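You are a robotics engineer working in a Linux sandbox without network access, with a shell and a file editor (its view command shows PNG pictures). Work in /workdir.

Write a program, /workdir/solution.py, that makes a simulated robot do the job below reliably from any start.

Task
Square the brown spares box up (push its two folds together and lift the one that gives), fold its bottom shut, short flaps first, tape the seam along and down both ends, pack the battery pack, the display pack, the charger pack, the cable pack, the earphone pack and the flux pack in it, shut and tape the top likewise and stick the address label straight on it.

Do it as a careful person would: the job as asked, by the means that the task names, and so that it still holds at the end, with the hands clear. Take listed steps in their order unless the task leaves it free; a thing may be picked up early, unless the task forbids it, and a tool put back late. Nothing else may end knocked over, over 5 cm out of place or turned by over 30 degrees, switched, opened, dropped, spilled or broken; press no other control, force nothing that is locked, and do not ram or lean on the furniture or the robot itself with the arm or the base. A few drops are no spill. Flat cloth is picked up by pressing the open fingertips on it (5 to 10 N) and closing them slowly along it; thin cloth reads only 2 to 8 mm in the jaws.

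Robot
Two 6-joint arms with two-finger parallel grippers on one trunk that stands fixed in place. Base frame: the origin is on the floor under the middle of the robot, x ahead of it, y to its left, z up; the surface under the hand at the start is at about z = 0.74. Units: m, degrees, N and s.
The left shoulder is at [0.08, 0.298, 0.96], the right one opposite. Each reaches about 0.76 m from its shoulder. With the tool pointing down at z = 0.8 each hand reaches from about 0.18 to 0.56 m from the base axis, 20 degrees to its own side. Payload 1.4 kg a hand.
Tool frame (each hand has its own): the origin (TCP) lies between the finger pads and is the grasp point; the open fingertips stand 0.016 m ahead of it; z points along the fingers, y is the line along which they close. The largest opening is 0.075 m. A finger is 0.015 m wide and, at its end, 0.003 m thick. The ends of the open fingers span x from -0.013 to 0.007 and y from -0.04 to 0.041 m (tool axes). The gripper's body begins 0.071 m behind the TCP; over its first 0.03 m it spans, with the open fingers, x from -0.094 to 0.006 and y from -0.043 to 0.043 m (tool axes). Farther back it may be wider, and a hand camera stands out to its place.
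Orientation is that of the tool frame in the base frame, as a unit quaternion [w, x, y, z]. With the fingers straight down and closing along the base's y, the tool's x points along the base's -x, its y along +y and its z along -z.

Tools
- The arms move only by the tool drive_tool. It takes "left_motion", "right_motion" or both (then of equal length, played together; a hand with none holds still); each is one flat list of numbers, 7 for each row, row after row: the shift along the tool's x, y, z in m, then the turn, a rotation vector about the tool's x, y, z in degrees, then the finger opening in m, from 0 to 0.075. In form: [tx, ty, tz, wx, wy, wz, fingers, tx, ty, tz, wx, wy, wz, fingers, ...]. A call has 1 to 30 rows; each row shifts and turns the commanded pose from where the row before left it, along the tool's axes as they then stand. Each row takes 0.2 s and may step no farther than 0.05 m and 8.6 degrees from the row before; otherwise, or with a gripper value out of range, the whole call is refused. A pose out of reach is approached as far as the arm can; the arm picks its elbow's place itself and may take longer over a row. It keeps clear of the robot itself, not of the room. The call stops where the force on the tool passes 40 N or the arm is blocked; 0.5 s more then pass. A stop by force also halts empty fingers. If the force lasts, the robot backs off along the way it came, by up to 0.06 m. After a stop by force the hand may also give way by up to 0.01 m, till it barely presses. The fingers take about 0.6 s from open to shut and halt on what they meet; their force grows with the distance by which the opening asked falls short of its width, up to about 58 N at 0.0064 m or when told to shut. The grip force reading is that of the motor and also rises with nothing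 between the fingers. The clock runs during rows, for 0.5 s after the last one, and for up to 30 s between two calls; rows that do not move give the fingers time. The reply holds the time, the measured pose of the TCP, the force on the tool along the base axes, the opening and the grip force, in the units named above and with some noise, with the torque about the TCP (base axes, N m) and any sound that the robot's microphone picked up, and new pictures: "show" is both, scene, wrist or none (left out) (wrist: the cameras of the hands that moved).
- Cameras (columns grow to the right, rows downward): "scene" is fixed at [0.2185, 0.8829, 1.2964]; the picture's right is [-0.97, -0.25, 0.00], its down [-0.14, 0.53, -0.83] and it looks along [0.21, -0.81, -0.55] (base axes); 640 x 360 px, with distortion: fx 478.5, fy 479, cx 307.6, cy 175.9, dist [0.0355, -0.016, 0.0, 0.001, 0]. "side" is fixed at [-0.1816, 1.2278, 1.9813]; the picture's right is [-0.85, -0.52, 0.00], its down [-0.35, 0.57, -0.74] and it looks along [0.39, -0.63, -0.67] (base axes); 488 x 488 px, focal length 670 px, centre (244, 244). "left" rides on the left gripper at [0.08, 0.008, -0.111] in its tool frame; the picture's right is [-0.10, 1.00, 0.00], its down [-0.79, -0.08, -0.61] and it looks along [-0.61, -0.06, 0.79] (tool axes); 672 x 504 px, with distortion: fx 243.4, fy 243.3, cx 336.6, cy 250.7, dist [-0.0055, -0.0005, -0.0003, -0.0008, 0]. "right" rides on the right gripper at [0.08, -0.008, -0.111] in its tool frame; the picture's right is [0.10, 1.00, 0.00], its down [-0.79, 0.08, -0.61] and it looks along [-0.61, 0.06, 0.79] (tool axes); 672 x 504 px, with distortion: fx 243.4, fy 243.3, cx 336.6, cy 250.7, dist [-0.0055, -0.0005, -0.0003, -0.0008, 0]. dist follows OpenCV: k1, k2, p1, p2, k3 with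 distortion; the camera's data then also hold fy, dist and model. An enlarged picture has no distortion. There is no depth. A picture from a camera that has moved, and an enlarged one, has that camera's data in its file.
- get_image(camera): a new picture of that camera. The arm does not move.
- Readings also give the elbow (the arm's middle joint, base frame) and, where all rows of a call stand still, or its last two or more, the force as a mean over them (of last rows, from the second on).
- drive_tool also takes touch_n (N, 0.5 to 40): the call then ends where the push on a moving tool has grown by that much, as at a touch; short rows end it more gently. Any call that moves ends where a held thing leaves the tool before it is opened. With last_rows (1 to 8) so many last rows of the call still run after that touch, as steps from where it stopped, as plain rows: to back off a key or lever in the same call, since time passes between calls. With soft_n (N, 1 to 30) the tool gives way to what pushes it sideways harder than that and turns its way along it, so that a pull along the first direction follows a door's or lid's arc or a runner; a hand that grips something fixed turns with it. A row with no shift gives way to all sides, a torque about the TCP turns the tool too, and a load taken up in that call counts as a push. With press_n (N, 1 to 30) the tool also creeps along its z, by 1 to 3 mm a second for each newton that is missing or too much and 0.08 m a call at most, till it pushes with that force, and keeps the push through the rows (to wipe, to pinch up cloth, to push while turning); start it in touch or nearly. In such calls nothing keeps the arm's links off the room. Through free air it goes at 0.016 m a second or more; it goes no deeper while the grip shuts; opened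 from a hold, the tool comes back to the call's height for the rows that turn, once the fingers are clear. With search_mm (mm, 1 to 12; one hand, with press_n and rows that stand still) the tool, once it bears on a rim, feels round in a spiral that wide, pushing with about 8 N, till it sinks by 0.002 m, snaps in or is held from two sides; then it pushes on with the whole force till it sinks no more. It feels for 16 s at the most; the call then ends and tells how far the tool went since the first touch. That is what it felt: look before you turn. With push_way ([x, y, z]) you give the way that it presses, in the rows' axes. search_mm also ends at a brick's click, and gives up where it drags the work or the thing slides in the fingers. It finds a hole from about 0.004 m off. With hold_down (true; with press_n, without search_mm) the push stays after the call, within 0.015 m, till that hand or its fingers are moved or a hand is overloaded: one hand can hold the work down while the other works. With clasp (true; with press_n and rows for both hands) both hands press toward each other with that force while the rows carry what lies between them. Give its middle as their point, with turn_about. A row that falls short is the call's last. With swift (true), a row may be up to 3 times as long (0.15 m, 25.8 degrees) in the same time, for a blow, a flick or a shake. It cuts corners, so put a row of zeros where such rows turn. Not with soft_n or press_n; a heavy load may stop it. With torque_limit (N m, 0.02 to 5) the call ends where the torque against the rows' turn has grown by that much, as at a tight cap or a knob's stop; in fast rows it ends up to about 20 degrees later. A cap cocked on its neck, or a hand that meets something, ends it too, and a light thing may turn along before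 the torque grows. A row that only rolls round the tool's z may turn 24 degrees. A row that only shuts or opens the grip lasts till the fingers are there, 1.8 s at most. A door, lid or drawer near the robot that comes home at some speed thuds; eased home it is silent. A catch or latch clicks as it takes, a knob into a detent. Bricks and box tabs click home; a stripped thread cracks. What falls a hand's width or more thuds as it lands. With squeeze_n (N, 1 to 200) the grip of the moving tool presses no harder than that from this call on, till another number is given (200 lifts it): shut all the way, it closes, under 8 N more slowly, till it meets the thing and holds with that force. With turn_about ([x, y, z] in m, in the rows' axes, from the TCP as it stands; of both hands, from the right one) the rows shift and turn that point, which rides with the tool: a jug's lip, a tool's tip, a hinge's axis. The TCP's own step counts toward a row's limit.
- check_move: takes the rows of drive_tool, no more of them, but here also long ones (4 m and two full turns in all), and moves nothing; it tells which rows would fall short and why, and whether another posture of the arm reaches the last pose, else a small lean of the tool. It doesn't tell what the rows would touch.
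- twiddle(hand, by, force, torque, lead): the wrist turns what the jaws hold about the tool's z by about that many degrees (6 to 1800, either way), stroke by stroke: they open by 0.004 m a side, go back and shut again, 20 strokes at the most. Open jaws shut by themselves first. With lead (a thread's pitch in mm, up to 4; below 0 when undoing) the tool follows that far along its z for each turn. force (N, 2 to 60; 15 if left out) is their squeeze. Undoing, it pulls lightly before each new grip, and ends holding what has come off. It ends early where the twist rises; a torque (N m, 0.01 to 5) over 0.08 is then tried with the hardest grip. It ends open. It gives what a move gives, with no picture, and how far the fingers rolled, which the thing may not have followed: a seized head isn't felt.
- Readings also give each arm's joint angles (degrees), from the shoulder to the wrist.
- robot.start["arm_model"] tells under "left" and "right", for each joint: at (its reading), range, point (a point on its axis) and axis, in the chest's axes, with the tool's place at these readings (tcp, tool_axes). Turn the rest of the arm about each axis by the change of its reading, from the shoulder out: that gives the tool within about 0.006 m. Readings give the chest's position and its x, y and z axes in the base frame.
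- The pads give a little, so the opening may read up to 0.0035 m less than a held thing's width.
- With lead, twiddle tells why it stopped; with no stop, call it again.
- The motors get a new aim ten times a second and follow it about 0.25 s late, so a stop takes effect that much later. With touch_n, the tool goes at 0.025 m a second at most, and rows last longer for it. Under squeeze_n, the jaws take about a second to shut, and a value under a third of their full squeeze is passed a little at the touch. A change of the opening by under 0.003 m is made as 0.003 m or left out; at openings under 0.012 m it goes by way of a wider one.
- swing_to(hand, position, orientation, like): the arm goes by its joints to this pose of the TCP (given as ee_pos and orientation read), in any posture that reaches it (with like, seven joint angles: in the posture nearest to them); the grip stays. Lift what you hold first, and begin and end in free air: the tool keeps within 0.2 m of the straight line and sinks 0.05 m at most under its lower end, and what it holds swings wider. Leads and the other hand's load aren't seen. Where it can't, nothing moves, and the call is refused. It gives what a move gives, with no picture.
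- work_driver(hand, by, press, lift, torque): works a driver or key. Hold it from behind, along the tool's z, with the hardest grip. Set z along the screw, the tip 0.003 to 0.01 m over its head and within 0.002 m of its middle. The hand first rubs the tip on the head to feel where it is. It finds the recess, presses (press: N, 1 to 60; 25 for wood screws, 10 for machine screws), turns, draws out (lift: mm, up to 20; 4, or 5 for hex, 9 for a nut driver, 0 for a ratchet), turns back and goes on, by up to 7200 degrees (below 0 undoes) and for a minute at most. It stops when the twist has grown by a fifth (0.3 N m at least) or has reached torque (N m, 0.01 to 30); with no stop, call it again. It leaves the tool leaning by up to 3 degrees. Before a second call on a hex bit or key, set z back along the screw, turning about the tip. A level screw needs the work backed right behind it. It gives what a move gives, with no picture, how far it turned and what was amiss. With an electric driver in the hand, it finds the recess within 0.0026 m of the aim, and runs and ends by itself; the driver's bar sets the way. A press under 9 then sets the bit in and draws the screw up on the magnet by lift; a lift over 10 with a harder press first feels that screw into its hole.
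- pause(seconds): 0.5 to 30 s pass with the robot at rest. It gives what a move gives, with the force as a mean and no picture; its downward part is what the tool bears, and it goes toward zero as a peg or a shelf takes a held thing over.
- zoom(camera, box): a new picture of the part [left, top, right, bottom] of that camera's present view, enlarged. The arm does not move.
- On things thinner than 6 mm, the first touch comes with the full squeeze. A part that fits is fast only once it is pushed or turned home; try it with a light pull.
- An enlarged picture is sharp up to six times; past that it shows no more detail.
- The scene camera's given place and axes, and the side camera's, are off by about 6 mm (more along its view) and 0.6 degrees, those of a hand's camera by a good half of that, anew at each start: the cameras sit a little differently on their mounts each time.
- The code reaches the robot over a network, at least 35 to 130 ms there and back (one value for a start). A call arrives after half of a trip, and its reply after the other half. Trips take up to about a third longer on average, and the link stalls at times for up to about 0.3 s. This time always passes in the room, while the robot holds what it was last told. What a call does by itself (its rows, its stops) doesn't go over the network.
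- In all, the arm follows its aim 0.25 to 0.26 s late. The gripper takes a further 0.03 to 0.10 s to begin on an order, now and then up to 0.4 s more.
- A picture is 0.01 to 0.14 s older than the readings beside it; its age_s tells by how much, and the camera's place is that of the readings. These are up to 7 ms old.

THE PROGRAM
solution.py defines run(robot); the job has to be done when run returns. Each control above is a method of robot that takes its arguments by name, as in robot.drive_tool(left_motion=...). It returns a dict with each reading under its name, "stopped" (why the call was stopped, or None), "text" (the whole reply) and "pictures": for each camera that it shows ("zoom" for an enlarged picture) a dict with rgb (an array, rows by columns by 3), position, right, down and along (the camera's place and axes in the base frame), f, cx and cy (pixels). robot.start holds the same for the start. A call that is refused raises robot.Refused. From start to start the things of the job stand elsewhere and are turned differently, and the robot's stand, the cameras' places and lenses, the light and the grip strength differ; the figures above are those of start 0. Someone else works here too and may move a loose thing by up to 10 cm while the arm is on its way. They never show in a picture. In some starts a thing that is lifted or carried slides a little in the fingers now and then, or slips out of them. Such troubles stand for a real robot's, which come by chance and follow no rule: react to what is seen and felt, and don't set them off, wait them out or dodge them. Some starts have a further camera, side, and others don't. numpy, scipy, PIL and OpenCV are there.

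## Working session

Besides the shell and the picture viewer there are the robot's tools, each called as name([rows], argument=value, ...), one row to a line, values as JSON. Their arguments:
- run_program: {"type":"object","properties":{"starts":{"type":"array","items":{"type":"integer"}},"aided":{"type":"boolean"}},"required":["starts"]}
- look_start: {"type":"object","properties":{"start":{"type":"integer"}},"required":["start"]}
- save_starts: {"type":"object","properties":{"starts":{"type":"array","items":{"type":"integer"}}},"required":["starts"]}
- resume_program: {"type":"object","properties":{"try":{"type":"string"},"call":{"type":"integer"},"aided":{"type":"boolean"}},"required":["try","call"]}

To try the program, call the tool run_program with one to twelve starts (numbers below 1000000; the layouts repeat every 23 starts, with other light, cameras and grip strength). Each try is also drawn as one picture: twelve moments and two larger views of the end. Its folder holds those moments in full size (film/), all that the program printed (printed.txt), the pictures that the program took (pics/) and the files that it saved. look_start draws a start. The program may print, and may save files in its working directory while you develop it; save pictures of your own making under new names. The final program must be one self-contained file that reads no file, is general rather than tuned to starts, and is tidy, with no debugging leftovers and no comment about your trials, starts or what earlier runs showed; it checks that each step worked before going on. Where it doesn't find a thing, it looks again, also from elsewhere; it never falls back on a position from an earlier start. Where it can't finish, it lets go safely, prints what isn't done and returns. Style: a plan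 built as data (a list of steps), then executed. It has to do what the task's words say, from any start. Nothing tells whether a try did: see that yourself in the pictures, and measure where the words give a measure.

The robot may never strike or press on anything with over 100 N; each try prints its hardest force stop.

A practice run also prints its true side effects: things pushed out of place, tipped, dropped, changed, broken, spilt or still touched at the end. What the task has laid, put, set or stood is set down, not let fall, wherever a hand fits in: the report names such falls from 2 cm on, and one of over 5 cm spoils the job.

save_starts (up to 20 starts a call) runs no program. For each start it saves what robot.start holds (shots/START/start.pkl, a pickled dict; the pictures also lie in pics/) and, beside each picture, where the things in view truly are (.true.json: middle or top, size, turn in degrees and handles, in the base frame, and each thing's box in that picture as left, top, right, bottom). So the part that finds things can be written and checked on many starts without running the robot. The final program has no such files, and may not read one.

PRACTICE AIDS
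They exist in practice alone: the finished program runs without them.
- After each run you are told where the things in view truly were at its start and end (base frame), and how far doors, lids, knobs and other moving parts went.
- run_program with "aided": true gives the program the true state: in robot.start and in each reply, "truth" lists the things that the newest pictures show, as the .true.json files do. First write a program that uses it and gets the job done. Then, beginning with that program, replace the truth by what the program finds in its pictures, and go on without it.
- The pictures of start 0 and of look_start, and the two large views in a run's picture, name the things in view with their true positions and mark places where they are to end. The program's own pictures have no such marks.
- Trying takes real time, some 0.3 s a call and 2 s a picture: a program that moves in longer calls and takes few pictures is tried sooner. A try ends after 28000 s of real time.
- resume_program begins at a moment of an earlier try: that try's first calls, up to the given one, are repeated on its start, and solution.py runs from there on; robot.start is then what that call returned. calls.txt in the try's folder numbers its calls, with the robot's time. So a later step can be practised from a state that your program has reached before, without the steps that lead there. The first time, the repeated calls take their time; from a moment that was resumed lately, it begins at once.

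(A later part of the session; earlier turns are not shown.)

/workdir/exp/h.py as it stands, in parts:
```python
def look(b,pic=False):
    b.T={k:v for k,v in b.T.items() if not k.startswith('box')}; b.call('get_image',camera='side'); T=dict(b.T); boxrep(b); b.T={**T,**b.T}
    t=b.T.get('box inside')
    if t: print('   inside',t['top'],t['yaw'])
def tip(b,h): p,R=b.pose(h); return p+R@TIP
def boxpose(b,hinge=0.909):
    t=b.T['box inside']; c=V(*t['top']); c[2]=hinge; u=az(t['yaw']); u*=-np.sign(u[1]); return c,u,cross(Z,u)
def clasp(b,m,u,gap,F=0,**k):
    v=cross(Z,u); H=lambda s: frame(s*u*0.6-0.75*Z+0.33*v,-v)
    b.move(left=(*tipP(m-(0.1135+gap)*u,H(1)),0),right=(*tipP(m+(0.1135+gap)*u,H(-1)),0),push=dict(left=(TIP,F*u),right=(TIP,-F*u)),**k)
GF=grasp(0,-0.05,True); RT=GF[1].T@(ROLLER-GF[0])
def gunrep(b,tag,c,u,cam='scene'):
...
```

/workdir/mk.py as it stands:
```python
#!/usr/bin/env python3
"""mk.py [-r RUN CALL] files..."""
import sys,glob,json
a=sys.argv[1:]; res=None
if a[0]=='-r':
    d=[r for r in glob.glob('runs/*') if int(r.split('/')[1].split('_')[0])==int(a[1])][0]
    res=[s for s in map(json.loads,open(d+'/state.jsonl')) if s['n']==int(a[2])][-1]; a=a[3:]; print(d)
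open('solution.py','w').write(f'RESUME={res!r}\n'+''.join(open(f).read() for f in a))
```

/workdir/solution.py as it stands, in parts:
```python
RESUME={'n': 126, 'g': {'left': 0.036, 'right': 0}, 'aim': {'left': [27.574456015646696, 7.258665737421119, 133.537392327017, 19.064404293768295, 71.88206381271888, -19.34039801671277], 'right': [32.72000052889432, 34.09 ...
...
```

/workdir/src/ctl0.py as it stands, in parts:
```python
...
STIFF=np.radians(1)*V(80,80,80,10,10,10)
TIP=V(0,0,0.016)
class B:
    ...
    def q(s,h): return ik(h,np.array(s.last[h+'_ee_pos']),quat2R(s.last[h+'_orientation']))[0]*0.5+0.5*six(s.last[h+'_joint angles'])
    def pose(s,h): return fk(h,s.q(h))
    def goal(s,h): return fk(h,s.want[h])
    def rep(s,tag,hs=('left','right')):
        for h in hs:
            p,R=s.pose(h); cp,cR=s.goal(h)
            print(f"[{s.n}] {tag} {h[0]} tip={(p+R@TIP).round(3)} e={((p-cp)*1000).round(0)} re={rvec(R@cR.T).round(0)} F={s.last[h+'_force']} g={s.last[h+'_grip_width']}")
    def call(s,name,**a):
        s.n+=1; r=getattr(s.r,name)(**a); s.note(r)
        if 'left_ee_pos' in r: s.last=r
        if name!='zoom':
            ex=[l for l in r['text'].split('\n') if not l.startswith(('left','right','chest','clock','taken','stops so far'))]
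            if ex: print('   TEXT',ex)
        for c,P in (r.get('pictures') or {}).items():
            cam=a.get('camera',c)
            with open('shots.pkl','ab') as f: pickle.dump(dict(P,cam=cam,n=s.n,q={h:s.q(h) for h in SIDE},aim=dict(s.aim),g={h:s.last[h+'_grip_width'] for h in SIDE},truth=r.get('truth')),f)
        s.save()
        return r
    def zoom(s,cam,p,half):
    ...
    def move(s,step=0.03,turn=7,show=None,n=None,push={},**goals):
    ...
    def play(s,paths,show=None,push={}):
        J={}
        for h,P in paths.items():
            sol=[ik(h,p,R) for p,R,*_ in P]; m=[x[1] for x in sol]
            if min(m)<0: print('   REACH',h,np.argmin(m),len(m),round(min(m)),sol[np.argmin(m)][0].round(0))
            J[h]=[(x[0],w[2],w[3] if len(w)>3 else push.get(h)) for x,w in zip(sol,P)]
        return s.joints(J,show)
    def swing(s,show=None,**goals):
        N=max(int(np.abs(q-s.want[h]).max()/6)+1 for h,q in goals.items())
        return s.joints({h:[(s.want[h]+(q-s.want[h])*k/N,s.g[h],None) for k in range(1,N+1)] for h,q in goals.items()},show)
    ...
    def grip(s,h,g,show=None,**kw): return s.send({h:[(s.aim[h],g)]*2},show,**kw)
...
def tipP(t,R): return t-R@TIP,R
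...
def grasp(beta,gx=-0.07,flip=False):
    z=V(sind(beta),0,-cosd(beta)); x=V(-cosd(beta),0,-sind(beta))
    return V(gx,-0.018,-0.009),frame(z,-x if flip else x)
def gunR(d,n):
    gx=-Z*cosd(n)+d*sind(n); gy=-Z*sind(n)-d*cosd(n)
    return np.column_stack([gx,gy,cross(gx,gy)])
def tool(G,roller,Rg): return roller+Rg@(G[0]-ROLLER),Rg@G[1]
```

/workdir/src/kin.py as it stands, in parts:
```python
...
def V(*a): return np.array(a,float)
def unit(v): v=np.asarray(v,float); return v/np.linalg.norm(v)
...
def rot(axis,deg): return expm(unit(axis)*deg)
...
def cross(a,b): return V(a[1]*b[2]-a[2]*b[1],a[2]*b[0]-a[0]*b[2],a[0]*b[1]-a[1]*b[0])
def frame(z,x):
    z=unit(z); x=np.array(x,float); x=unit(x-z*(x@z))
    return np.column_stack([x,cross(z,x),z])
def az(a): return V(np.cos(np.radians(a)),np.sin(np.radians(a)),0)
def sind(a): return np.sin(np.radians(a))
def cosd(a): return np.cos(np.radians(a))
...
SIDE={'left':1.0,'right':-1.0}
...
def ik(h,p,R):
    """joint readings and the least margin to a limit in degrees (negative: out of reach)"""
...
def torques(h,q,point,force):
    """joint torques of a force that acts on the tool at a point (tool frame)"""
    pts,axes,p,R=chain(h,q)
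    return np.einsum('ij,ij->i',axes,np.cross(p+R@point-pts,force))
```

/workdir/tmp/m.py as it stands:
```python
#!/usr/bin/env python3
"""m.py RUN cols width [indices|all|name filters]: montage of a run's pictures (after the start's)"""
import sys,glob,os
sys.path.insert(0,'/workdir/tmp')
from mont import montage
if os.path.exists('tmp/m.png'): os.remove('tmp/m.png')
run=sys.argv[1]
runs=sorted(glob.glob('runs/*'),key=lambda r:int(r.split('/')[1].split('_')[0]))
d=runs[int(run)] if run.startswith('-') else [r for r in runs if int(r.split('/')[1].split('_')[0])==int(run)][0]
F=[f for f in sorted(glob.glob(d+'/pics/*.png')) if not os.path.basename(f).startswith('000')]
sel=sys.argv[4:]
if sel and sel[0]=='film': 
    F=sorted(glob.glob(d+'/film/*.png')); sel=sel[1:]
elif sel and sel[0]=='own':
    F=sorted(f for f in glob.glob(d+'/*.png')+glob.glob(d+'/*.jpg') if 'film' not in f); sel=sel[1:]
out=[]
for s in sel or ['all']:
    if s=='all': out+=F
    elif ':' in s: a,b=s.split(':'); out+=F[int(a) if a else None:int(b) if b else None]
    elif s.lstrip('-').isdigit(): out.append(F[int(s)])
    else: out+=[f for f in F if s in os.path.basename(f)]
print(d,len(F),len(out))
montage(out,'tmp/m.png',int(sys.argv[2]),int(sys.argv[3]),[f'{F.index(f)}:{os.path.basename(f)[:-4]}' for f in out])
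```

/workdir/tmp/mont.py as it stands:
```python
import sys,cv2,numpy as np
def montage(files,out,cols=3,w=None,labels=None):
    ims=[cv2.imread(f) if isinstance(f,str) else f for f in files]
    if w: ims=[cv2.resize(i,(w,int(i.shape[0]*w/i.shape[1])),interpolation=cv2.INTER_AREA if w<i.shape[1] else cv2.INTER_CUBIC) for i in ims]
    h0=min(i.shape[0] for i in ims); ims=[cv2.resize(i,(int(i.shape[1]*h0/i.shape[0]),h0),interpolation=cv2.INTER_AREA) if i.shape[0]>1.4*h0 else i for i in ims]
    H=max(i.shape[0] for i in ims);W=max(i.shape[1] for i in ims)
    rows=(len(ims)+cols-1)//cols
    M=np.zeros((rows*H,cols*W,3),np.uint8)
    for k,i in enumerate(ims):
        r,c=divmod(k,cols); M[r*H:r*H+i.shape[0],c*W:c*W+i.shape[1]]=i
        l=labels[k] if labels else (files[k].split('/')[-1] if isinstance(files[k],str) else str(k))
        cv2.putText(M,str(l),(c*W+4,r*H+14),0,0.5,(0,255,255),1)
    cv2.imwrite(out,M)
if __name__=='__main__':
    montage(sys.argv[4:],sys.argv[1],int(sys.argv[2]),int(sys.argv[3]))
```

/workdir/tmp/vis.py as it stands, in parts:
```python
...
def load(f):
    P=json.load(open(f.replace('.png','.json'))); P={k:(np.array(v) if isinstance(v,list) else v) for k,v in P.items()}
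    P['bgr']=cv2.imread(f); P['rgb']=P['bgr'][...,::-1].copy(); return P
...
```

View /workdir/tmp/m.png

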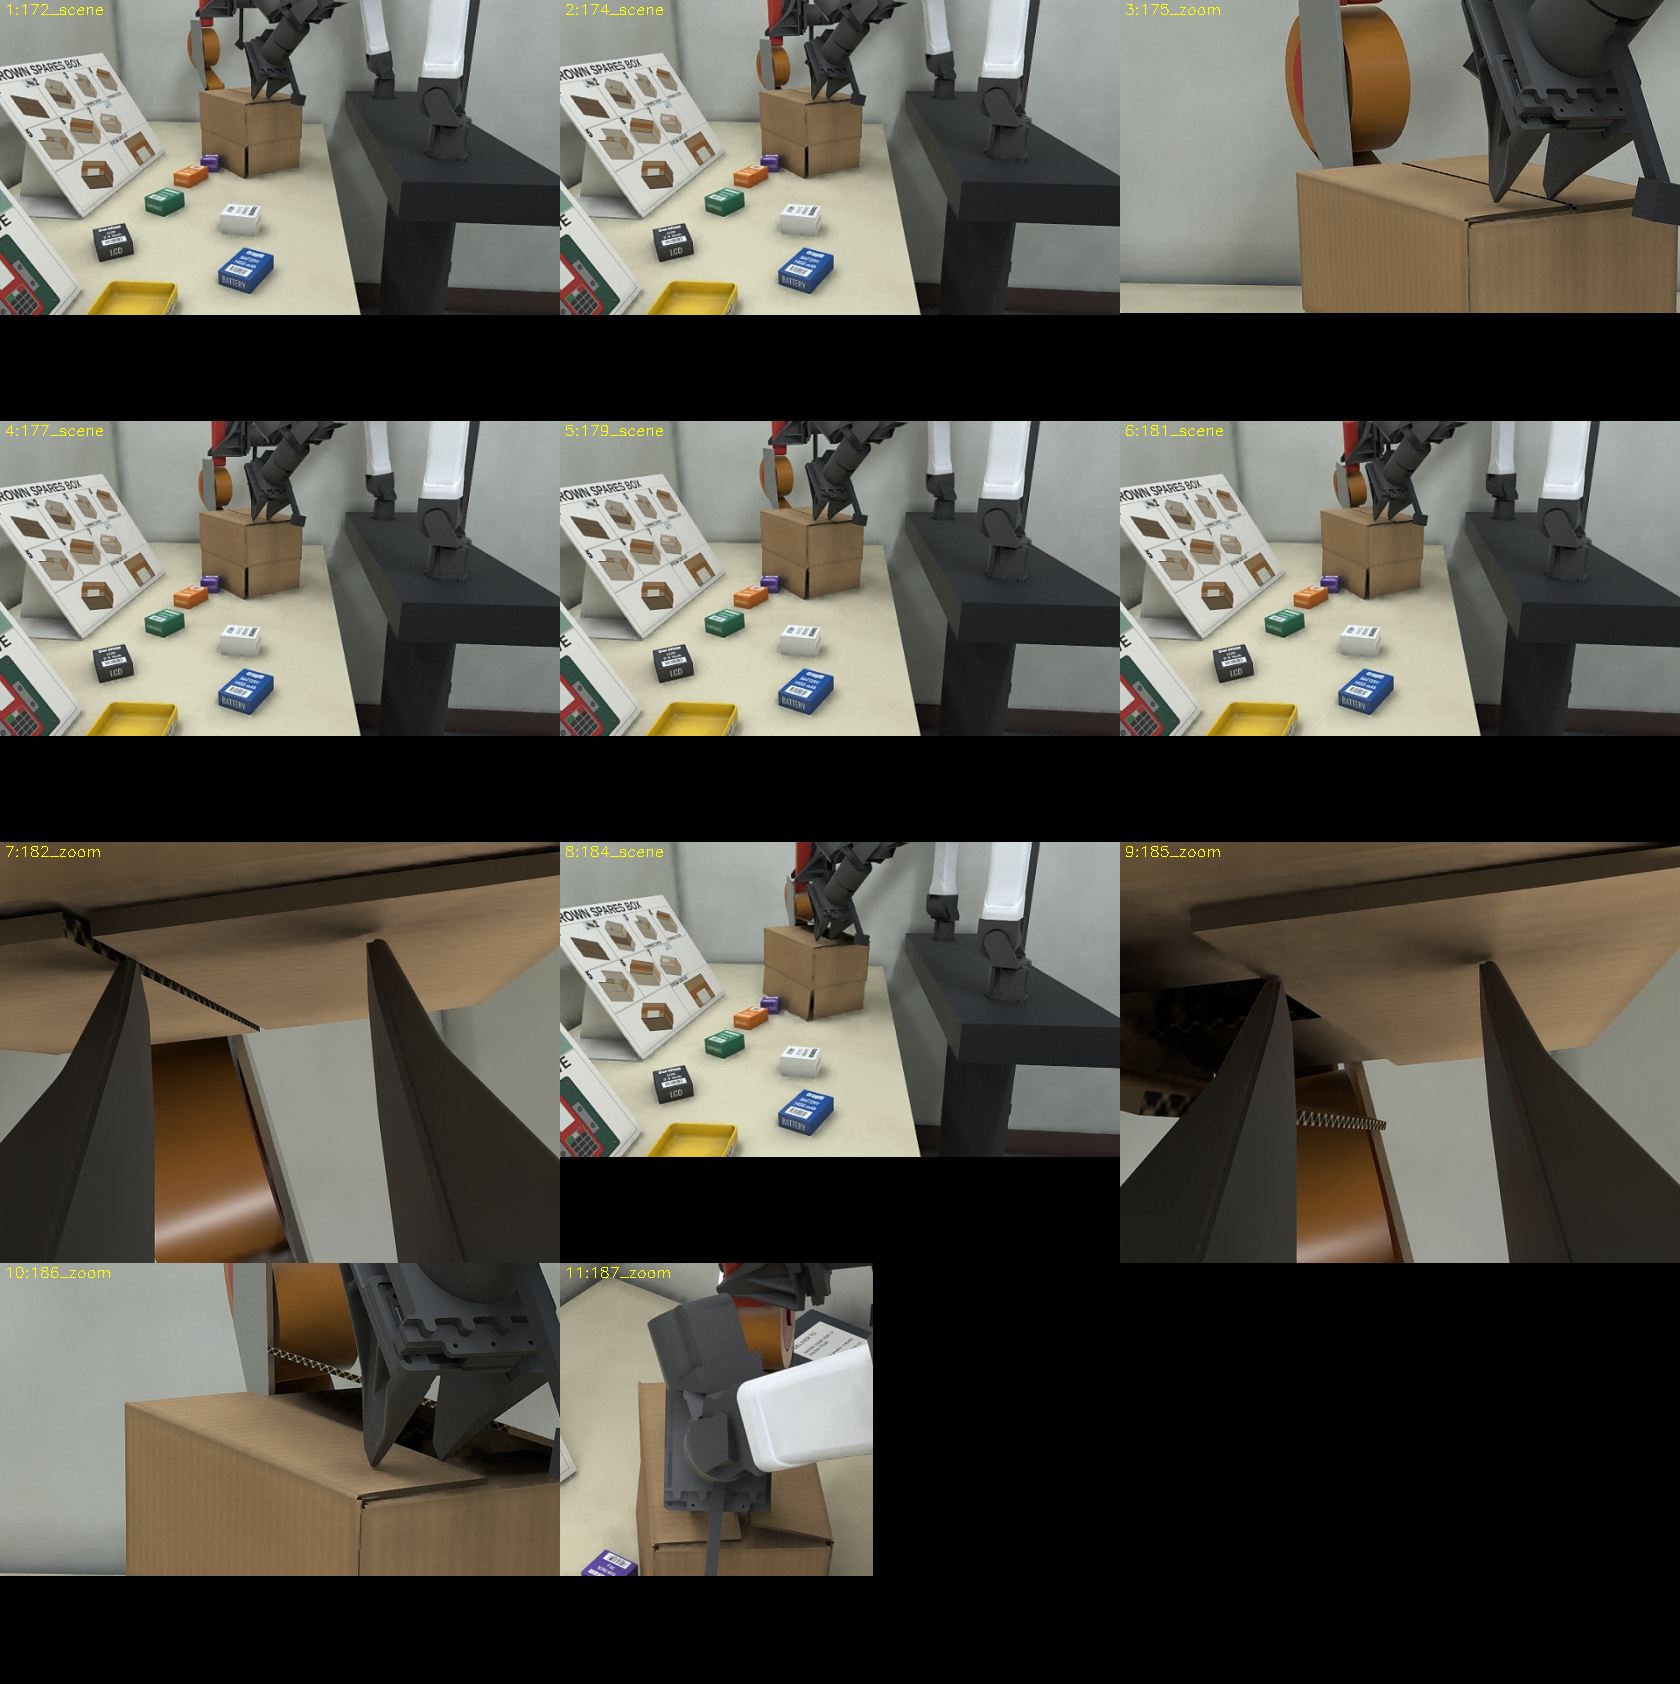

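```bash
cd /workdir && cat >> exp/h.py <<'E'
def lookat(b,h,cam,target,half=0.1,roll=0):
    """places the camera at cam, with the target in the clear upper part of the view"""
    a=unit(target-cam); side=unit(cross(Z,a)); 
    z=rot(side,-62)@a; R=frame(z,-cross(z,side)); 
    if R[2,0]>0: R=frame(z,cross(z,side))
    p=cam-R@V(0.08,0,-0.111); q,m=ik(h,p,R); print('lookat',q.round(),round(m)); b.swing(**{h:q}); b.zoom(h,target,half)
E
cat > exp/e22.py <<'E'
def run(robot):
    b=B(robot); c,u,v=boxpose(b,0.915); H='right'; d=-u
    P=lambda s,z,n,w=0: (*tool(GF,c+s*u+z*Z+w*v,gunR(d,n)),0)
    b.move(right=P(0.2,-0.04,-10,-0.06)); b.move(right=P(0.2,0.03,-10,-0.06))
    b.zoom('scene',c+0.2*u+0.03*Z-0.06*v,0.1)
    g=V(0.37,-0.32,0.769); Rg=rot(Z,-82); p,R=g+Rg@GF[0],Rg@GF[1]
    b.swing(right=ik(H,p+0.14*Z,R)[0]); b.move(right=(p+0.02*Z,R)); b.load[H]=None; b.move(right=(p,R),step=0.006); b.grip(H,0.06); b.move(right=(p+0.12*Z,R))
    b.move(left=(b.goal('left')[0]+0.06*Z,b.goal('left')[1])); look(b)
    c,u,v=boxpose(b,0.89); b.swing(right=ik(H,V(0.4,-0.25,0.97),frame(-Z+0.4*X,-X))[0])
    clasp(b,c+0.03*Z,u,0.04); clasp(b,c-0.06*Z,u,0.02); clasp(b,c-0.06*Z,u,0,3,n=4)
    u=az(-130); c=V(0.40,0.0,0.835); clasp(b,c,az(-90),0,3,step=0.01); clasp(b,c,u,0,3,step=0.01);  clasp(b,c,u,0.04); look(b)
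    v=cross(Z,u); w=c+0.11*u+0.04*Z
    b.move(right=(w+0.1*u+0.09*Z,frame(-Z*0.5-u*0.7+0.5*v,-Z))); b.zoom(H,w,0.12); b.call('get_image',camera=H)
E
./mk.py -r 36 149 src/kin.py src/ctl0.py exp/h.py exp/e22.py
```

```text
runs/036_start12
```

resume_program(try="036_start12", call=149, aided=true)

```text
start 12: the program ran to its end; ended at 232 s after 23 calls; force stops 0; side effects: none; picture: runs/037_start12/film.png
truly, at the start (base frame, m): brown spares box middle [0.317, 0.166, 0.742], turned -85.0 degrees; battery pack middle [0.385, 0.516, 0.751], turned 157.0 degrees; brown spares box inside top [0.275, 0.163, 0.818], turned -85.0 degrees; display pack middle [0.605, 0.454, 0.752], turned -148.0 degrees; charger pack middle [0.411, 0.372, 0.758], turned 83.0 degrees; cable pack middle [0.555, 0.154, 0.754], turned -22.0 degrees; earphone pack middle [0.569, 0.302, 0.755], turned 152.0 degrees; flux pack middle [0.527, 0.069, 0.756], turned 2.0 degrees; address label middle [0.509, -0.354, 0.815], turned -93.0 degrees; brown spares box left bottom flap middle [0.232, 0.194, 0.748], turned to 0.0 degrees (shut 90.0, open 0.0); brown spares box left wall middle [0.314, 0.201, 0.748], turned to 2.0 degrees (shut 90.0, open 0.0); brown spares box front bottom flap middle [0.231, 0.159, 0.742], turned to 0.0 degrees (shut 90.0, open 0.0); brown spares box left top flap middle [0.396, 0.209, 0.748], turned to 0.0 degrees (shut 90.0, open 0.0); label feeder middle [0.535, -0.355, 0.777], turned -93.0 degrees; brown spares box front top flap middle [0.403, 0.174, 0.742], turned to 0.0 degrees (shut 90.0, open 0.0); red tape gun middle [0.489, -0.195, 0.769], turned 7.0 degrees
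truly, at the end (base frame, m): brown spares box middle [0.331, 0.053, 0.864], turned -126.0 degrees; battery pack middle [0.385, 0.516, 0.751], turned 157.0 degrees; display pack middle [0.605, 0.454, 0.752], turned -148.0 degrees; charger pack middle [0.412, 0.375, 0.758], turned 83.0 degrees; cable pack middle [0.555, 0.154, 0.754], turned -22.0 degrees; earphone pack middle [0.569, 0.302, 0.755], turned 152.0 degrees; flux pack middle [0.537, 0.07, 0.756], turned 10.0 degrees; address label middle [0.509, -0.354, 0.815], turned -93.0 degrees; brown spares box left wall middle [0.457, 0.095, 0.864], turned to 87.5 degrees (shut 90.0, open 0.0); brown spares box left top flap middle [0.457, 0.095, 0.782], turned to 1.2 degrees (shut 90.0, open 0.0); brown spares box right wall middle [0.325, -0.085, 0.864], turned to 87.5 degrees (shut 90.0, open 0.0); brown spares box left bottom flap middle [0.434, 0.066, 0.906], turned to 93.4 degrees (shut 90.0, open 0.0); brown spares box right bottom flap middle [0.349, -0.055, 0.907], turned to 92.2 degrees (shut 90.0, open 0.0); brown spares box right top flap middle [0.325, -0.085, 0.782], turned to -0.0 degrees (shut 90.0, open 0.0); brown spares box back wall middle [0.451, -0.043, 0.864], turned to 92.5 degrees (shut 90.0, open 0.0); brown spares box back bottom flap middle [0.427, -0.025, 0.935], turned to 53.0 degrees (shut 90.0, open 0.0)
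truly, parts that move: brown spares box left bottom flap turns from 90 (shut) to 0 (open) degrees: 0 at the start, 0 to 93.8 on the way, 93.4 at the end; brown spares box left wall turns from 90 (shut) to 0 (open) degrees: 2 at the start, 2 to 87.6 on the way, 87.5 at the end; brown spares box front bottom flap turns from 90 (shut) to 0 (open) degrees: 0 at the start, 0 to 89.8 on the way, 52.1 at the end; brown spares box left top flap turns from 90 (shut) to 0 (open) degrees: 0 at the start, 0 to 1.2 on the way, 1.2 at the end; brown spares box front top flap turns from 90 (shut) to 0 (open) degrees: 0 at the start, 0 to 2 on the way, 0.9 at the end; brown spares box back bottom flap turns from 90 (shut) to 0 (open) degrees: 90.4 at the start, 53 to 90.5 on the way, 53 at the end; brown spares box back wall turns from 90 (shut) to 0 (open) degrees: 92.6 at the start, 92.4 to 92.6 on the way, 92.5 at the end; brown spares box right bottom flap turns from 90 (shut) to 0 (open) degrees: 92.6 at the start, 92.2 to 95.2 on the way, 92.2 at the end
   box [0.378, -0.046, 0.864] -49.0 90 th [87.5] FB=52 KB=53 LB=94 RB=93
   inside [0.436, 0.005, 0.906] -49.0
   REACH right 13 14 -46 [  9.  66.  24.  92.  48. -26.]
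   REACH right 3 4 -12 [ 11.  75.  24.  82.  48. -23.]
   REACH right 3 4 0 [ 13.  75.  24.  80.  48. -21.]
   box [0.331, 0.053, 0.864] -126.0 90 th [87.5] FB=52 LB=93 RB=92
   inside [0.393, 0.008, 0.906] -126.0
   TEXT ['the right forearm leant on something, up to 59 N', 'hardest press of base, trunk or arm so far: 58 N', 'stopped in row 9 (right hand): the arm was blocked (forearm on something outside); the commanded pose is now the measured one']
   STOP stopped in row 9 (right hand): the arm was blocked (forearm on something outside); the commanded pose is now the measured one
```

```bash
cd /workdir && python3 tmp/m.py 37 2 672 0 -2 -1
```

```text
runs/037_start12 8 3
```

View /workdir/tmp/m.png

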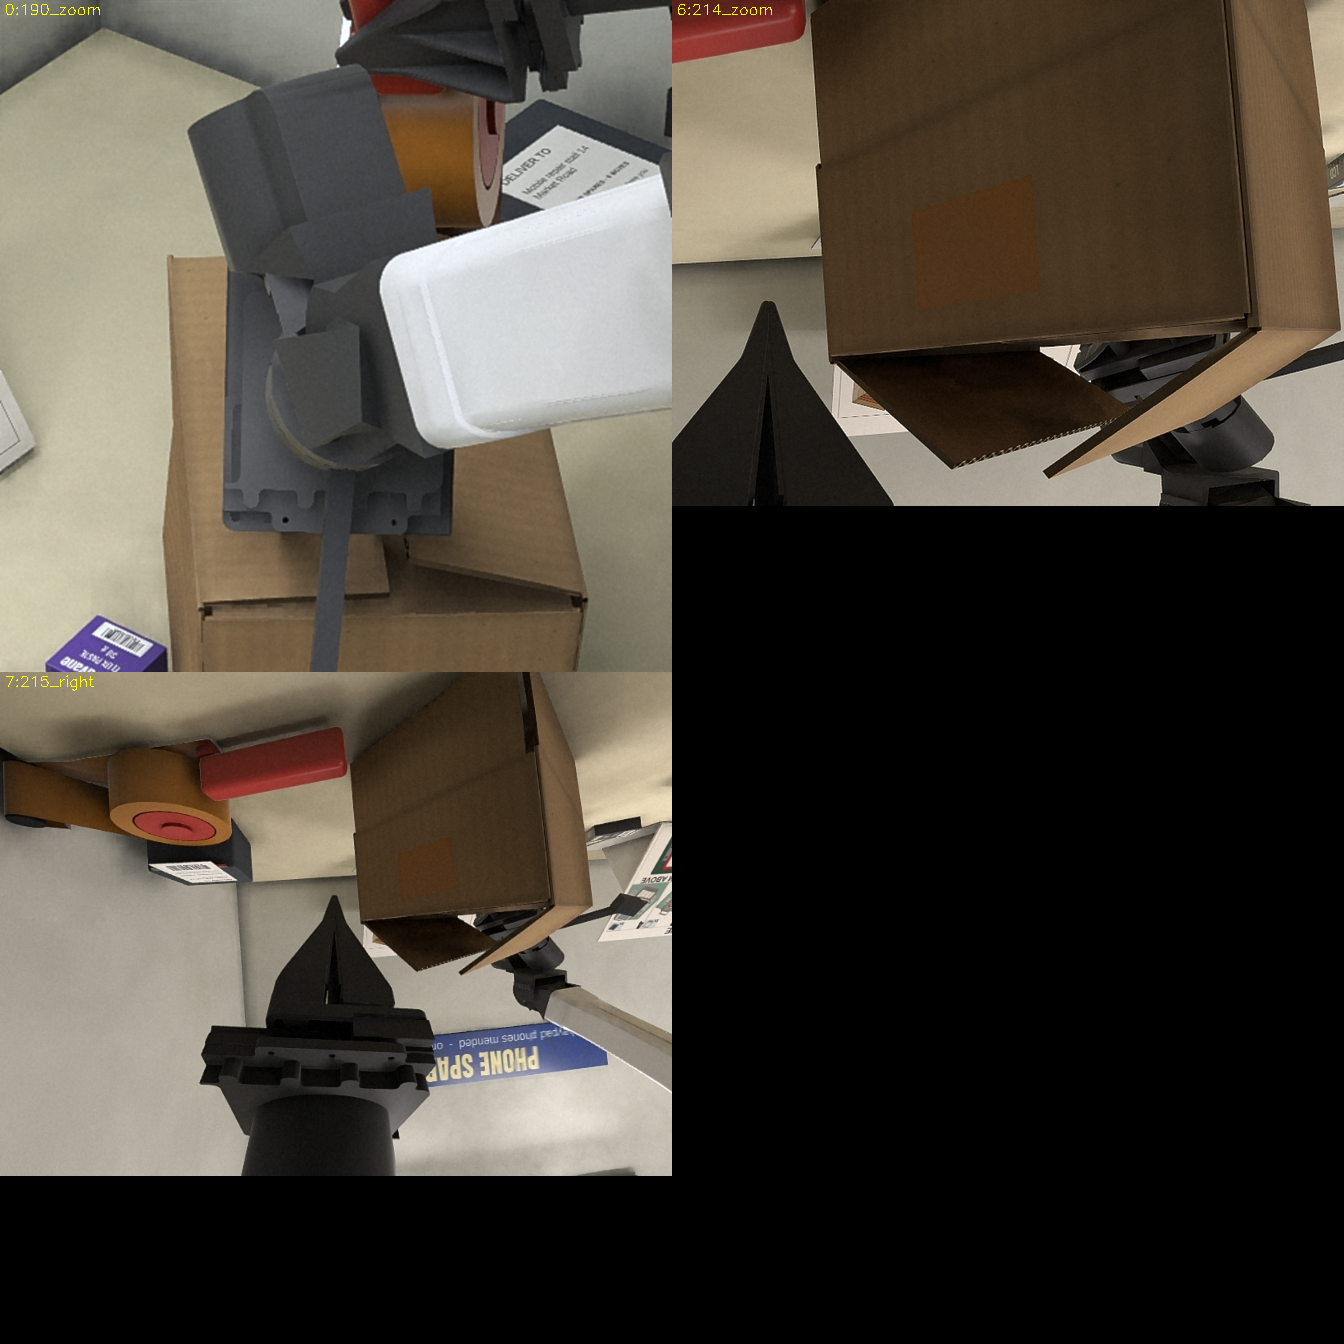

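```bash
cd /workdir
cat > tmp/k3.py <<'E'
exec(open('src/kin.py').read()); RESUME=None; exec(open('src/ctl0.py').read())
def path(c,u,top,beta=0):
    G=grasp(beta,-0.05,True); d=-u; out=[]
    for s,z,n in((0.15,-0.04,0),(0.122,0.012,0),(0.09,0.012,-15),(0,0.012,-40),(-0.11,0.012,-55),(-0.122,-0.05,-55),(-0.122,-0.05,-30)):
        out.append(ik('right',*tool(G,V(c[0],c[1],top+z)+s*u,gunR(d,n))))
    return out
def left(c,u,top):
    v=cross(Z,u); c=V(*c,top)
    A=frame(u*sind(45)-Z*cosd(45),-u); Bq=frame(u*0.45-v*0.6-Z*0.7,-u)
    return [ik('left',*tipP(c-0.02*u,A)),ik('left',*tipP(c-0.02*u+0.095*v+0.11*Z,A)),ik('left',*tipP(c+0.055*v,Bq))]
for top in(0.916,0.846):
  for name,f in (('beta0',lambda *a:path(*a,0)),('beta20',lambda *a:path(*a,20)),('left',left)):
    print('top',top,name)
    for a in(-50,-40,-30,-20,-10,0):
        print(f'{a:4d}',' | '.join(' '.join(f"{min(m for q,m in f((x,y),az(a),top)):4.0f}" for y in(-0.08,0.0,0.08,0.16)) for x in(0.36,0.42,0.48,0.54)))
for q,m in path((0.44,0.03),az(-30),0.916): print(q.round(0),round(m))
E
python3 tmp/k3.py
```

```text
top 0.916 beta0
 -50   27   35   37   14 |   28   36   44   12 |   29   37   49    3 |   31   39   52  -11
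 -40   24   30   38   45 |   24   30   38   51 |   25   30   39   53 |   26   32   40   13
 -30   16   25   32   41 |   16   25   32   41 |   19   26   32   28 |   23   20    5  -21
 -20    5   21   27   34 |    5   21   27   34 |    8   23   21   -7 |  -12  -18  -34  -60
 -10   -3    9   24   28 |   -3    9   24    4 |    1    2  -18  -47 |  -46  -55  -73 -100
   0  -10   -0   14   15 |   -4    2   -1  -34 |  -19  -32  -55  -85 |  -77  -89 -109 -138
top 0.916 beta20
 -50   21   22   13  -61 |   29   28   16  -59 |   37   35   11  -63 |   28   23   -0  -73
 -40   26   27   28   -4 |   35   35   35   -1 |   42   40   23   -4 |   -5   -9  -24  -49
 -30   31   33   35   36 |   32   42   37    9 |   10    7   -9  -35 |  -40  -43  -57  -82
 -20   22   37   43   20 |   19   21    5  -23 |  -27  -28  -43  -68 |  -78  -79  -92 -116
 -10   12   24   17  -13 |  -16  -15  -30  -57 |  -66  -65  -79 -104 | -120 -119 -130 -153
   0   -7   -3  -19  -48 |  -58  -54  -67  -93 | -111 -107 -118 -142 | -167 -163 -172 -194
top 0.916 left
 -50   36   30   20    8 |    1   14    7   -5 |  -54  -38  -32  -37 | -110  -95  -90  -94
 -40   47   44   34   20 |   39   34   25   12 |  -13    3    6   -8 |  -69  -55  -52  -59
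 -30   52   47   39   32 |   51   46   40   27 |   27   38   30   17 |  -28  -13  -11  -21
 -20   49   51   41   32 |   50   51   46   41 |   47   50   45   34 |   10   26   30   19
 -10   43   47   44   33 |   45   50   50   42 |   44   50   50   45 |   30   47   50   42
   0   33   39   39   36 |   37   44   48   45 |   38   46   51   50 |   19   44   50   50
top 0.846 beta0
 -50   11   22   30   22 |   11   23   34   20 |   13   24   38   12 |   16   27   41   -2
 -40    3   14   26   36 |    3   14   26   41 |    5   16   28   42 |    8   18   30   37
 -30   -6    6   17   30 |   -6    6   17   30 |   -4    7   19   31 |    0   10   21   -4
 -20  -16   -2    9   21 |  -17   -2    9   21 |  -13   -0   10    9 |   -7   -3  -19  -46
 -10  -41  -12    1   12 |  -40  -11    1   12 |  -23   -8   -2  -32 |  -31  -40  -59  -86
   0  -83  -27   -7    4 |  -62  -22   -6  -19 |  -29  -17  -40  -72 |  -63  -75  -96 -125
top 0.846 beta20
 -50   21   22   22  -42 |   29   28   28  -40 |   37   35   33  -44 |   44   41   20  -56
 -40   26   27   28   17 |   35   35   35   20 |   39   43   41   16 |   31   26   10  -18
 -30   24   33   35   36 |   25   40   42   42 |   26   38   27   -2 |   -8  -10  -25  -51
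 -20   13   30   43   44 |   10   28   39   11 |    6    5  -10  -37 |  -50  -51  -65  -90
 -10    0   15   33   22 |   -3   14    3  -26 |  -37  -36  -51  -78 |  -94  -93 -106 -131
   0   -8    2   15  -17 |  -25  -23  -38  -67 |  -83  -80  -93 -119 | -142 -138 -149 -172
top 0.846 left
 -50   44   40   30   21 |   19   29   21    9 |  -38  -21  -15  -20 |  -95  -80  -74  -79
 -40   47   40   29   22 |   46   43   38   25 |    4   21   23   10 |  -53  -38  -35  -43
 -30   53   42   29   20 |   51   46   40   32 |   45   45   43   30 |  -12    4    7   -3
 -20   59   45   31   20 |   57   51   41   31 |   55   50   45   42 |   27   45   45   36
 -10   50   42   34   22 |   58   57   43   33 |   60   56   50   45 |   57   55   50   45
   0   44   34   30   25 |   51   48   45   35 |   54   58   56   47 |   39   60   56   50
[ 13.  31.  90. -31.  43.   0.] 41
[ 15.  24.  88. -22.  45.   0.] 43
[ 25.  11. 106. -26.  55. -15.] 53
[ 53.  -2. 127. -36.  83. -40.] 48
[ 81.   7. 129. -45. 111. -55.] 43
[ 83.  17. 133. -61. 113. -55.] 27
[ 68.   4. 133. -47.  98. -30.] 41
```

```bash
cd /workdir && cat >> exp/h.py <<'E'
def compliance(h,q,point):
    J=np.array([torques(h,q,point,e) for e in np.eye(3)]); return J/STIFF@J.T
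class Roll:
    """closed-loop roller: place along the path and sideways held by an adapted force, a set force along the normal"""
    def __init__(s,b,c,u): s.b=b; s.c=c; s.u=u; s.v=cross(Z,u); s.T=0; s.S=0; s.log=[]
    def at(s):
        m,M=s.b.pose('right'); r=m+M@RT-s.c; return V(r@s.u,r@s.v,r[2])
    def world(s,a): return a[0]*s.u+a[1]*s.v+a[2]*Z
    def step(s,p,a,n,N,gain=0.6,free=False,rows=1):
        """p: place (u,v,z); a: the normal's angle, 0 first wall, 90 top, 180 last wall"""
        b=s.b; nr=V(cosd(a),0,sind(a)); t=V(-sind(a),0,cosd(a)); p=np.array(p,float)
        if not free: p=p+nr*np.clip((s.at()-p)@nr,-0.012,0.012)
        F=s.world(-N*nr+s.T*t+s.S*Y)
        b.play(dict(right=[(*tool(GF,s.c+s.world(p),gunR(-s.u,n)),0,(RT,F))]*rows))
        e=p-s.at(); e-=nr*(e@nr); dF=np.linalg.solve(compliance('right',b.want['right'],RT),s.world(e))
        Fm=V(*b.last['right_force'])+V(0,0,3.6); snd=[l[7:] for l in b.last['text'].split('\n') if l.startswith('heard')]
        print(f"{b.n} a={a:.0f} n={n:.0f} at={(s.at()*1000).round()} e={e@t*1000:.0f},{e[1]*1000:.0f} N={N:.1f} T={s.T:.1f} S={s.S:.1f} Fn={Fm@s.world(nr):.0f} Ft={Fm@s.world(t):.0f}",*snd)
        s.T+=gain*dF@s.world(t); s.S+=gain*dF@s.v
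        return e@t
E
sed -i "s/'taken','stops so far'))/'taken','stops so far','heard'))/" src/ctl0.py
cat > exp/e23.py <<'E'
def run(robot):
    b=B(robot); c,u,v=boxpose(b,0.915); H='right'
    p,R=b.goal('left'); b.move(left=(p,R),n=2,push=dict(left=(TIP,-30*Z)))
    r=Roll(b,c,u)
    for s in (0.135,0.13): r.step((s,0,-0.06),0,0,0,free=True,gain=0.5)
    for N in (1,2,3): r.step((0.12,0,-0.06),0,0,N,gain=0)
    r.T=1
    for z in np.arange(-0.055,-0.014,0.005): r.step((0.12,0,z),0,0,3)
    gunrep(b,'',c,u)
E
./mk.py -r 36 137 src/kin.py src/ctl0.py exp/h.py exp/e23.py
```

```text
runs/036_start12
```

resume_program(try="036_start12", call=137, aided=true)

```text
start 12: the program ran to its end; ended at 197 s after 16 calls; force stops 0; side effects: so carton back bottom is still touched; so gun is still touched; so carton front bottom is still touched; picture: runs/038_start12/film.png
truly, at the start (base frame, m): brown spares box middle [0.317, 0.166, 0.742], turned -85.0 degrees; battery pack middle [0.385, 0.516, 0.751], turned 157.0 degrees; brown spares box inside top [0.275, 0.163, 0.818], turned -85.0 degrees; display pack middle [0.605, 0.454, 0.752], turned -148.0 degrees; charger pack middle [0.411, 0.372, 0.758], turned 83.0 degrees; cable pack middle [0.555, 0.154, 0.754], turned -22.0 degrees; earphone pack middle [0.569, 0.302, 0.755], turned 152.0 degrees; flux pack middle [0.527, 0.069, 0.756], turned 2.0 degrees; address label middle [0.509, -0.354, 0.815], turned -93.0 degrees; brown spares box left bottom flap middle [0.232, 0.194, 0.748], turned to 0.0 degrees (shut 90.0, open 0.0); brown spares box left wall middle [0.314, 0.201, 0.748], turned to 2.0 degrees (shut 90.0, open 0.0); brown spares box front bottom flap middle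 [0.231, 0.159, 0.742], turned to 0.0 degrees (shut 90.0, open 0.0); brown spares box left top flap middle [0.396, 0.209, 0.748], turned to 0.0 degrees (shut 90.0, open 0.0); label feeder middle [0.535, -0.355, 0.777], turned -93.0 degrees; brown spares box front top flap middle [0.403, 0.174, 0.742], turned to 0.0 degrees (shut 90.0, open 0.0); red tape gun middle [0.489, -0.195, 0.769], turned 7.0 degrees
truly, at the end (base frame, m): brown spares box middle [0.376, -0.052, 0.864], turned -51.0 degrees; battery pack middle [0.385, 0.516, 0.751], turned 157.0 degrees; brown spares box inside top [0.436, -0.003, 0.906], turned -51.0 degrees; display pack middle [0.605, 0.454, 0.752], turned -148.0 degrees; charger pack middle [0.412, 0.375, 0.758], turned 83.0 degrees; cable pack middle [0.555, 0.154, 0.754], turned -22.0 degrees; earphone pack middle [0.569, 0.302, 0.755], turned 152.0 degrees; flux pack middle [0.528, 0.07, 0.756], turned 2.0 degrees; address label middle [0.509, -0.354, 0.815], turned -93.0 degrees; brown spares box left bottom flap middle [0.39, 0.05, 0.905], turned to 93.8 degrees (shut 90.0, open 0.0); brown spares box left wall middle [0.367, 0.081, 0.864], turned to 87.5 degrees (shut 90.0, open 0.0); red tape gun middle [0.547, -0.135, 1.031], turned -8.0 degrees; brown spares box back bottom flap middle [0.47, 0.016, 0.911], turned to 90.7 degrees (shut 90.0, open 0.0); brown spares box front bottom flap middle [0.405, -0.028, 0.92], turned to 77.7 degrees (shut 90.0, open 0.0); brown spares box back wall middle [0.499, 0.04, 0.864], turned to 92.5 degrees (shut 90.0, open 0.0); brown spares box left top flap middle [0.368, 0.08, 0.781], turned to 1.2 degrees (shut 90.0, open 0.0)
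truly, parts that move: brown spares box left bottom flap turns from 90 (shut) to 0 (open) degrees: 0 at the start, 0 to 93.8 on the way, 93.8 at the end; brown spares box left wall turns from 90 (shut) to 0 (open) degrees: 2 at the start, 2 to 87.5 on the way, 87.5 at the end; brown spares box front bottom flap turns from 90 (shut) to 0 (open) degrees: 0 at the start, 0 to 89.8 on the way, 77.7 at the end; brown spares box left top flap turns from 90 (shut) to 0 (open) degrees: 0 at the start, 0 to 1.2 on the way, 1.2 at the end; brown spares box front top flap turns from 90 (shut) to 0 (open) degrees: 0 at the start, 0 to 0 on the way, 0 at the end; brown spares box back bottom flap turns from 90 (shut) to 0 (open) degrees: 90.4 at the start, 90.4 to 90.7 on the way, 90.7 at the end; brown spares box back wall turns from 90 (shut) to 0 (open) degrees: 92.6 at the start, 92.5 to 92.6 on the way, 92.5 at the end; brown spares box right bottom flap turns from 90 (shut) to 0 (open) degrees: 92.6 at the start, 92.6 to 92.6 on the way, 92.6 at the end
139 a=0 n=0 at=[128.  -6. -65.] e=5,6 N=0.0 T=0.0 S=0.0 Fn=0 Ft=3
140 a=0 n=0 at=[126.  -3. -65.] e=5,3 N=0.0 T=-0.0 S=0.0 Fn=3 Ft=-0
141 a=0 n=0 at=[122.  -2. -68.] e=8,2 N=1.0 T=0.0 S=0.0 Fn=3 Ft=-1
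142 a=0 n=0 at=[121.  -3. -68.] e=8,3 N=2.0 T=0.0 S=0.0 Fn=5 Ft=-1
143 a=0 n=0 at=[120.  -3. -68.] e=8,3 N=3.0 T=0.0 S=0.0 Fn=5 Ft=-1
144 a=0 n=0 at=[120.  -2. -61.] e=6,2 N=3.0 T=1.0 S=0.0 Fn=2 Ft=-4
145 a=0 n=0 at=[120.  -2. -56.] e=6,2 N=3.0 T=1.0 S=-0.0 Fn=3 Ft=-3
146 a=0 n=0 at=[120.  -2. -51.] e=6,2 N=3.0 T=1.0 S=-0.0 Fn=3 Ft=-5
147 a=0 n=0 at=[120.  -3. -49.] e=9,3 N=3.0 T=1.0 S=-0.0 Fn=3 Ft=-4
148 a=0 n=0 at=[120.  -3. -42.] e=7,3 N=3.0 T=1.1 S=-0.0 Fn=2 Ft=-5
149 a=0 n=0 at=[120.  -2. -38.] e=8,2 N=3.0 T=1.1 S=-0.1 Fn=3 Ft=-4
150 a=0 n=0 at=[120.  -2. -32.] e=7,2 N=3.0 T=1.1 S=-0.1 Fn=2 Ft=-4
151 a=0 n=0 at=[120.  -2. -26.] e=6,2 N=3.0 T=1.1 S=-0.1 Fn=4 Ft=-4
152 a=0 n=0 at=[120.  -2. -22.] e=7,2 N=3.0 T=1.1 S=-0.1 Fn=2 Ft=-3
[153]  roller uvz=[120.  -2. -22.] n=0 Fuvz=[ 2. -1. -7.] centre err [ 1. -3. -3.] handle err [-4. -8. -4.] box [0.376, -0.052, 0.864] -51.0 90 F=78 B=91
```

```bash
cd /workdir && sed -i 's|return J/STIFF@J.T|return np.radians(J/STIFF@J.T)|' exp/h.py && cat >> exp/h.py <<'E'
def fit(h,t,z,x,need=8):
    """tool pose with the tips at t, leaned forward as far as the wrist needs it"""
    e=unit((t-V(0.06,0.3*SIDE[h],0))*V(1,1,0)); best=None
    for lean in np.arange(0,0.8,0.04):
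        R=frame(unit(z)+lean*e,x); m=ik(h,*tipP(t,R))[1]
        if m>=need: return tipP(t,R)
        if best is None or m>best[0]: best=m,R
    return tipP(t,best[1])
def clasp(b,m,u,gap,F=0,**k):
    v=cross(Z,u)
    b.move(left=(*fit('left',m-(0.1135+gap)*u,u*0.6-0.75*Z+0.2*v,-v),0),right=(*fit('right',m+(0.1135+gap)*u,-u*0.6-0.75*Z+0.2*v,-v),0),push=dict(left=(TIP,F*u),right=(TIP,-F*u)),**k)
E
cat > exp/e24.py <<'E'
def run(robot):
    b=B(robot); c,u,v=boxpose(b,0.885)
    clasp(b,c+0.04*Z,u,0.04); clasp(b,c,u,0.012,step=0.02); clasp(b,c,u,0,3,n=4)
    c=V(0.43,-0.015,0.886); u=az(-36); clasp(b,c,u,0,3,step=0.008); b.rep('moved'); clasp(b,c,u,0.02,step=0.006); clasp(b,c+0.11*Z,u,0.02); look(b)
    c,u,v=boxpose(b,0.913)
    RL=frame(u*sind(45)-Z*cosd(45),-u); RR=frame(-u*sind(25)-Z*cosd(25)+0.4*v,-v)
    def F(s,phi,r,f=0,out=0):
        nrm=s*v*cosd(phi)+Z*sind(phi)
        t=c+s*v*(0.075-r*sind(phi))+Z*r*cosd(phi)+(0.004+out)*nrm+(-0.005 if s>0 else -0.005)*u
        return (*tipP(t,RL if s>0 else RR),0,(TIP,-f*nrm))
    b.move(left=F(1,0,0.11,out=0.025)[:3],right=F(-1,0,0.11,out=0.025)[:3])
    b.move(left=F(1,0,0.06,out=0.02)[:3],right=F(-1,0,0.056,out=0.02)[:3],step=0.015); b.rep('pre')
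    for ph in((0,5,10,17,25,32,40),(48,56,64,72,80,86,90)):
        f=lambda p: np.interp(p,[0,25,90],[1,7,8])
        b.play(dict(left=[F(1,p,np.interp(p,[0,90],[0.06,0.066]),f(p)) for p in ph],right=[F(-1,p,np.interp(p,[0,90],[0.056,0.04]),f(p)*1.2) for p in ph])); b.rep(ph[-1]); look(b)
    b.zoom('left',c,0.1)
    t=tip(b,'left')
    b.move(left=(*tipP(t-0.006*v,RL),0.044),n=4,push=dict(left=(TIP,-7*Z))); b.rep('open'); t=tip(b,'left')
    b.move(left=(*tipP(t,RL),0.044),n=3,push=dict(left=(TIP,-24*Z)))
    b.move(right=F(-1,90,0.04)[:3],n=2); b.move(right=F(-1,90,0.04,out=0.07)[:3]); b.rep('hold'); look(b); b.zoom('left',c,0.1)
    c,u,v=boxpose(b,0.915); H='right'; d=-u
    t=b.T['red tape gun']; g=V(*t['centre']); Rg=rot(Z,t['yaw']); p,R=g+Rg@GF[0],Rg@GF[1]
    b.move(right=(V(0.34,-0.16,1.0),frame(-Z+0.4*X,-X),0.05))
    q=ik(H,p+0.1*Z,R)[0]; b.swing(right=q); b.move(right=(p+0.03*Z,R)); b.move(right=(p-0.002*Z,R),step=0.008); b.grip(H,0); b.rep('grip',[H])
    b.load[H]=(4.0,V(0.08,0,0))
    b.move(right=(p+0.14*Z,R))
    P=lambda s,z,n: (*tool(GF,c+s*u+z*Z,gunR(d,n)),0)
    b.swing(right=ik(H,*P(0.19,0.0,0)[:2])[0]); b.move(right=P(0.145,-0.055,0),step=0.015); gunrep(b,'near',c,u)
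    r=Roll(b,c,u)
    for s in (0.14,0.135,0.13): r.step((s,0,-0.055),0,0,0,free=True)
    for N in (2,4,5): r.step((0.12,0,-0.055),0,0,N,gain=0)
    r.T+=2
    for z in np.arange(-0.05,-0.014,0.005): r.step((0.12,0,z),0,0,5)
    gunrep(b,'',c,u)
E
./mk.py -r 34 99 src/kin.py src/ctl0.py exp/h.py exp/e24.py
```

```text
runs/034_start12
```

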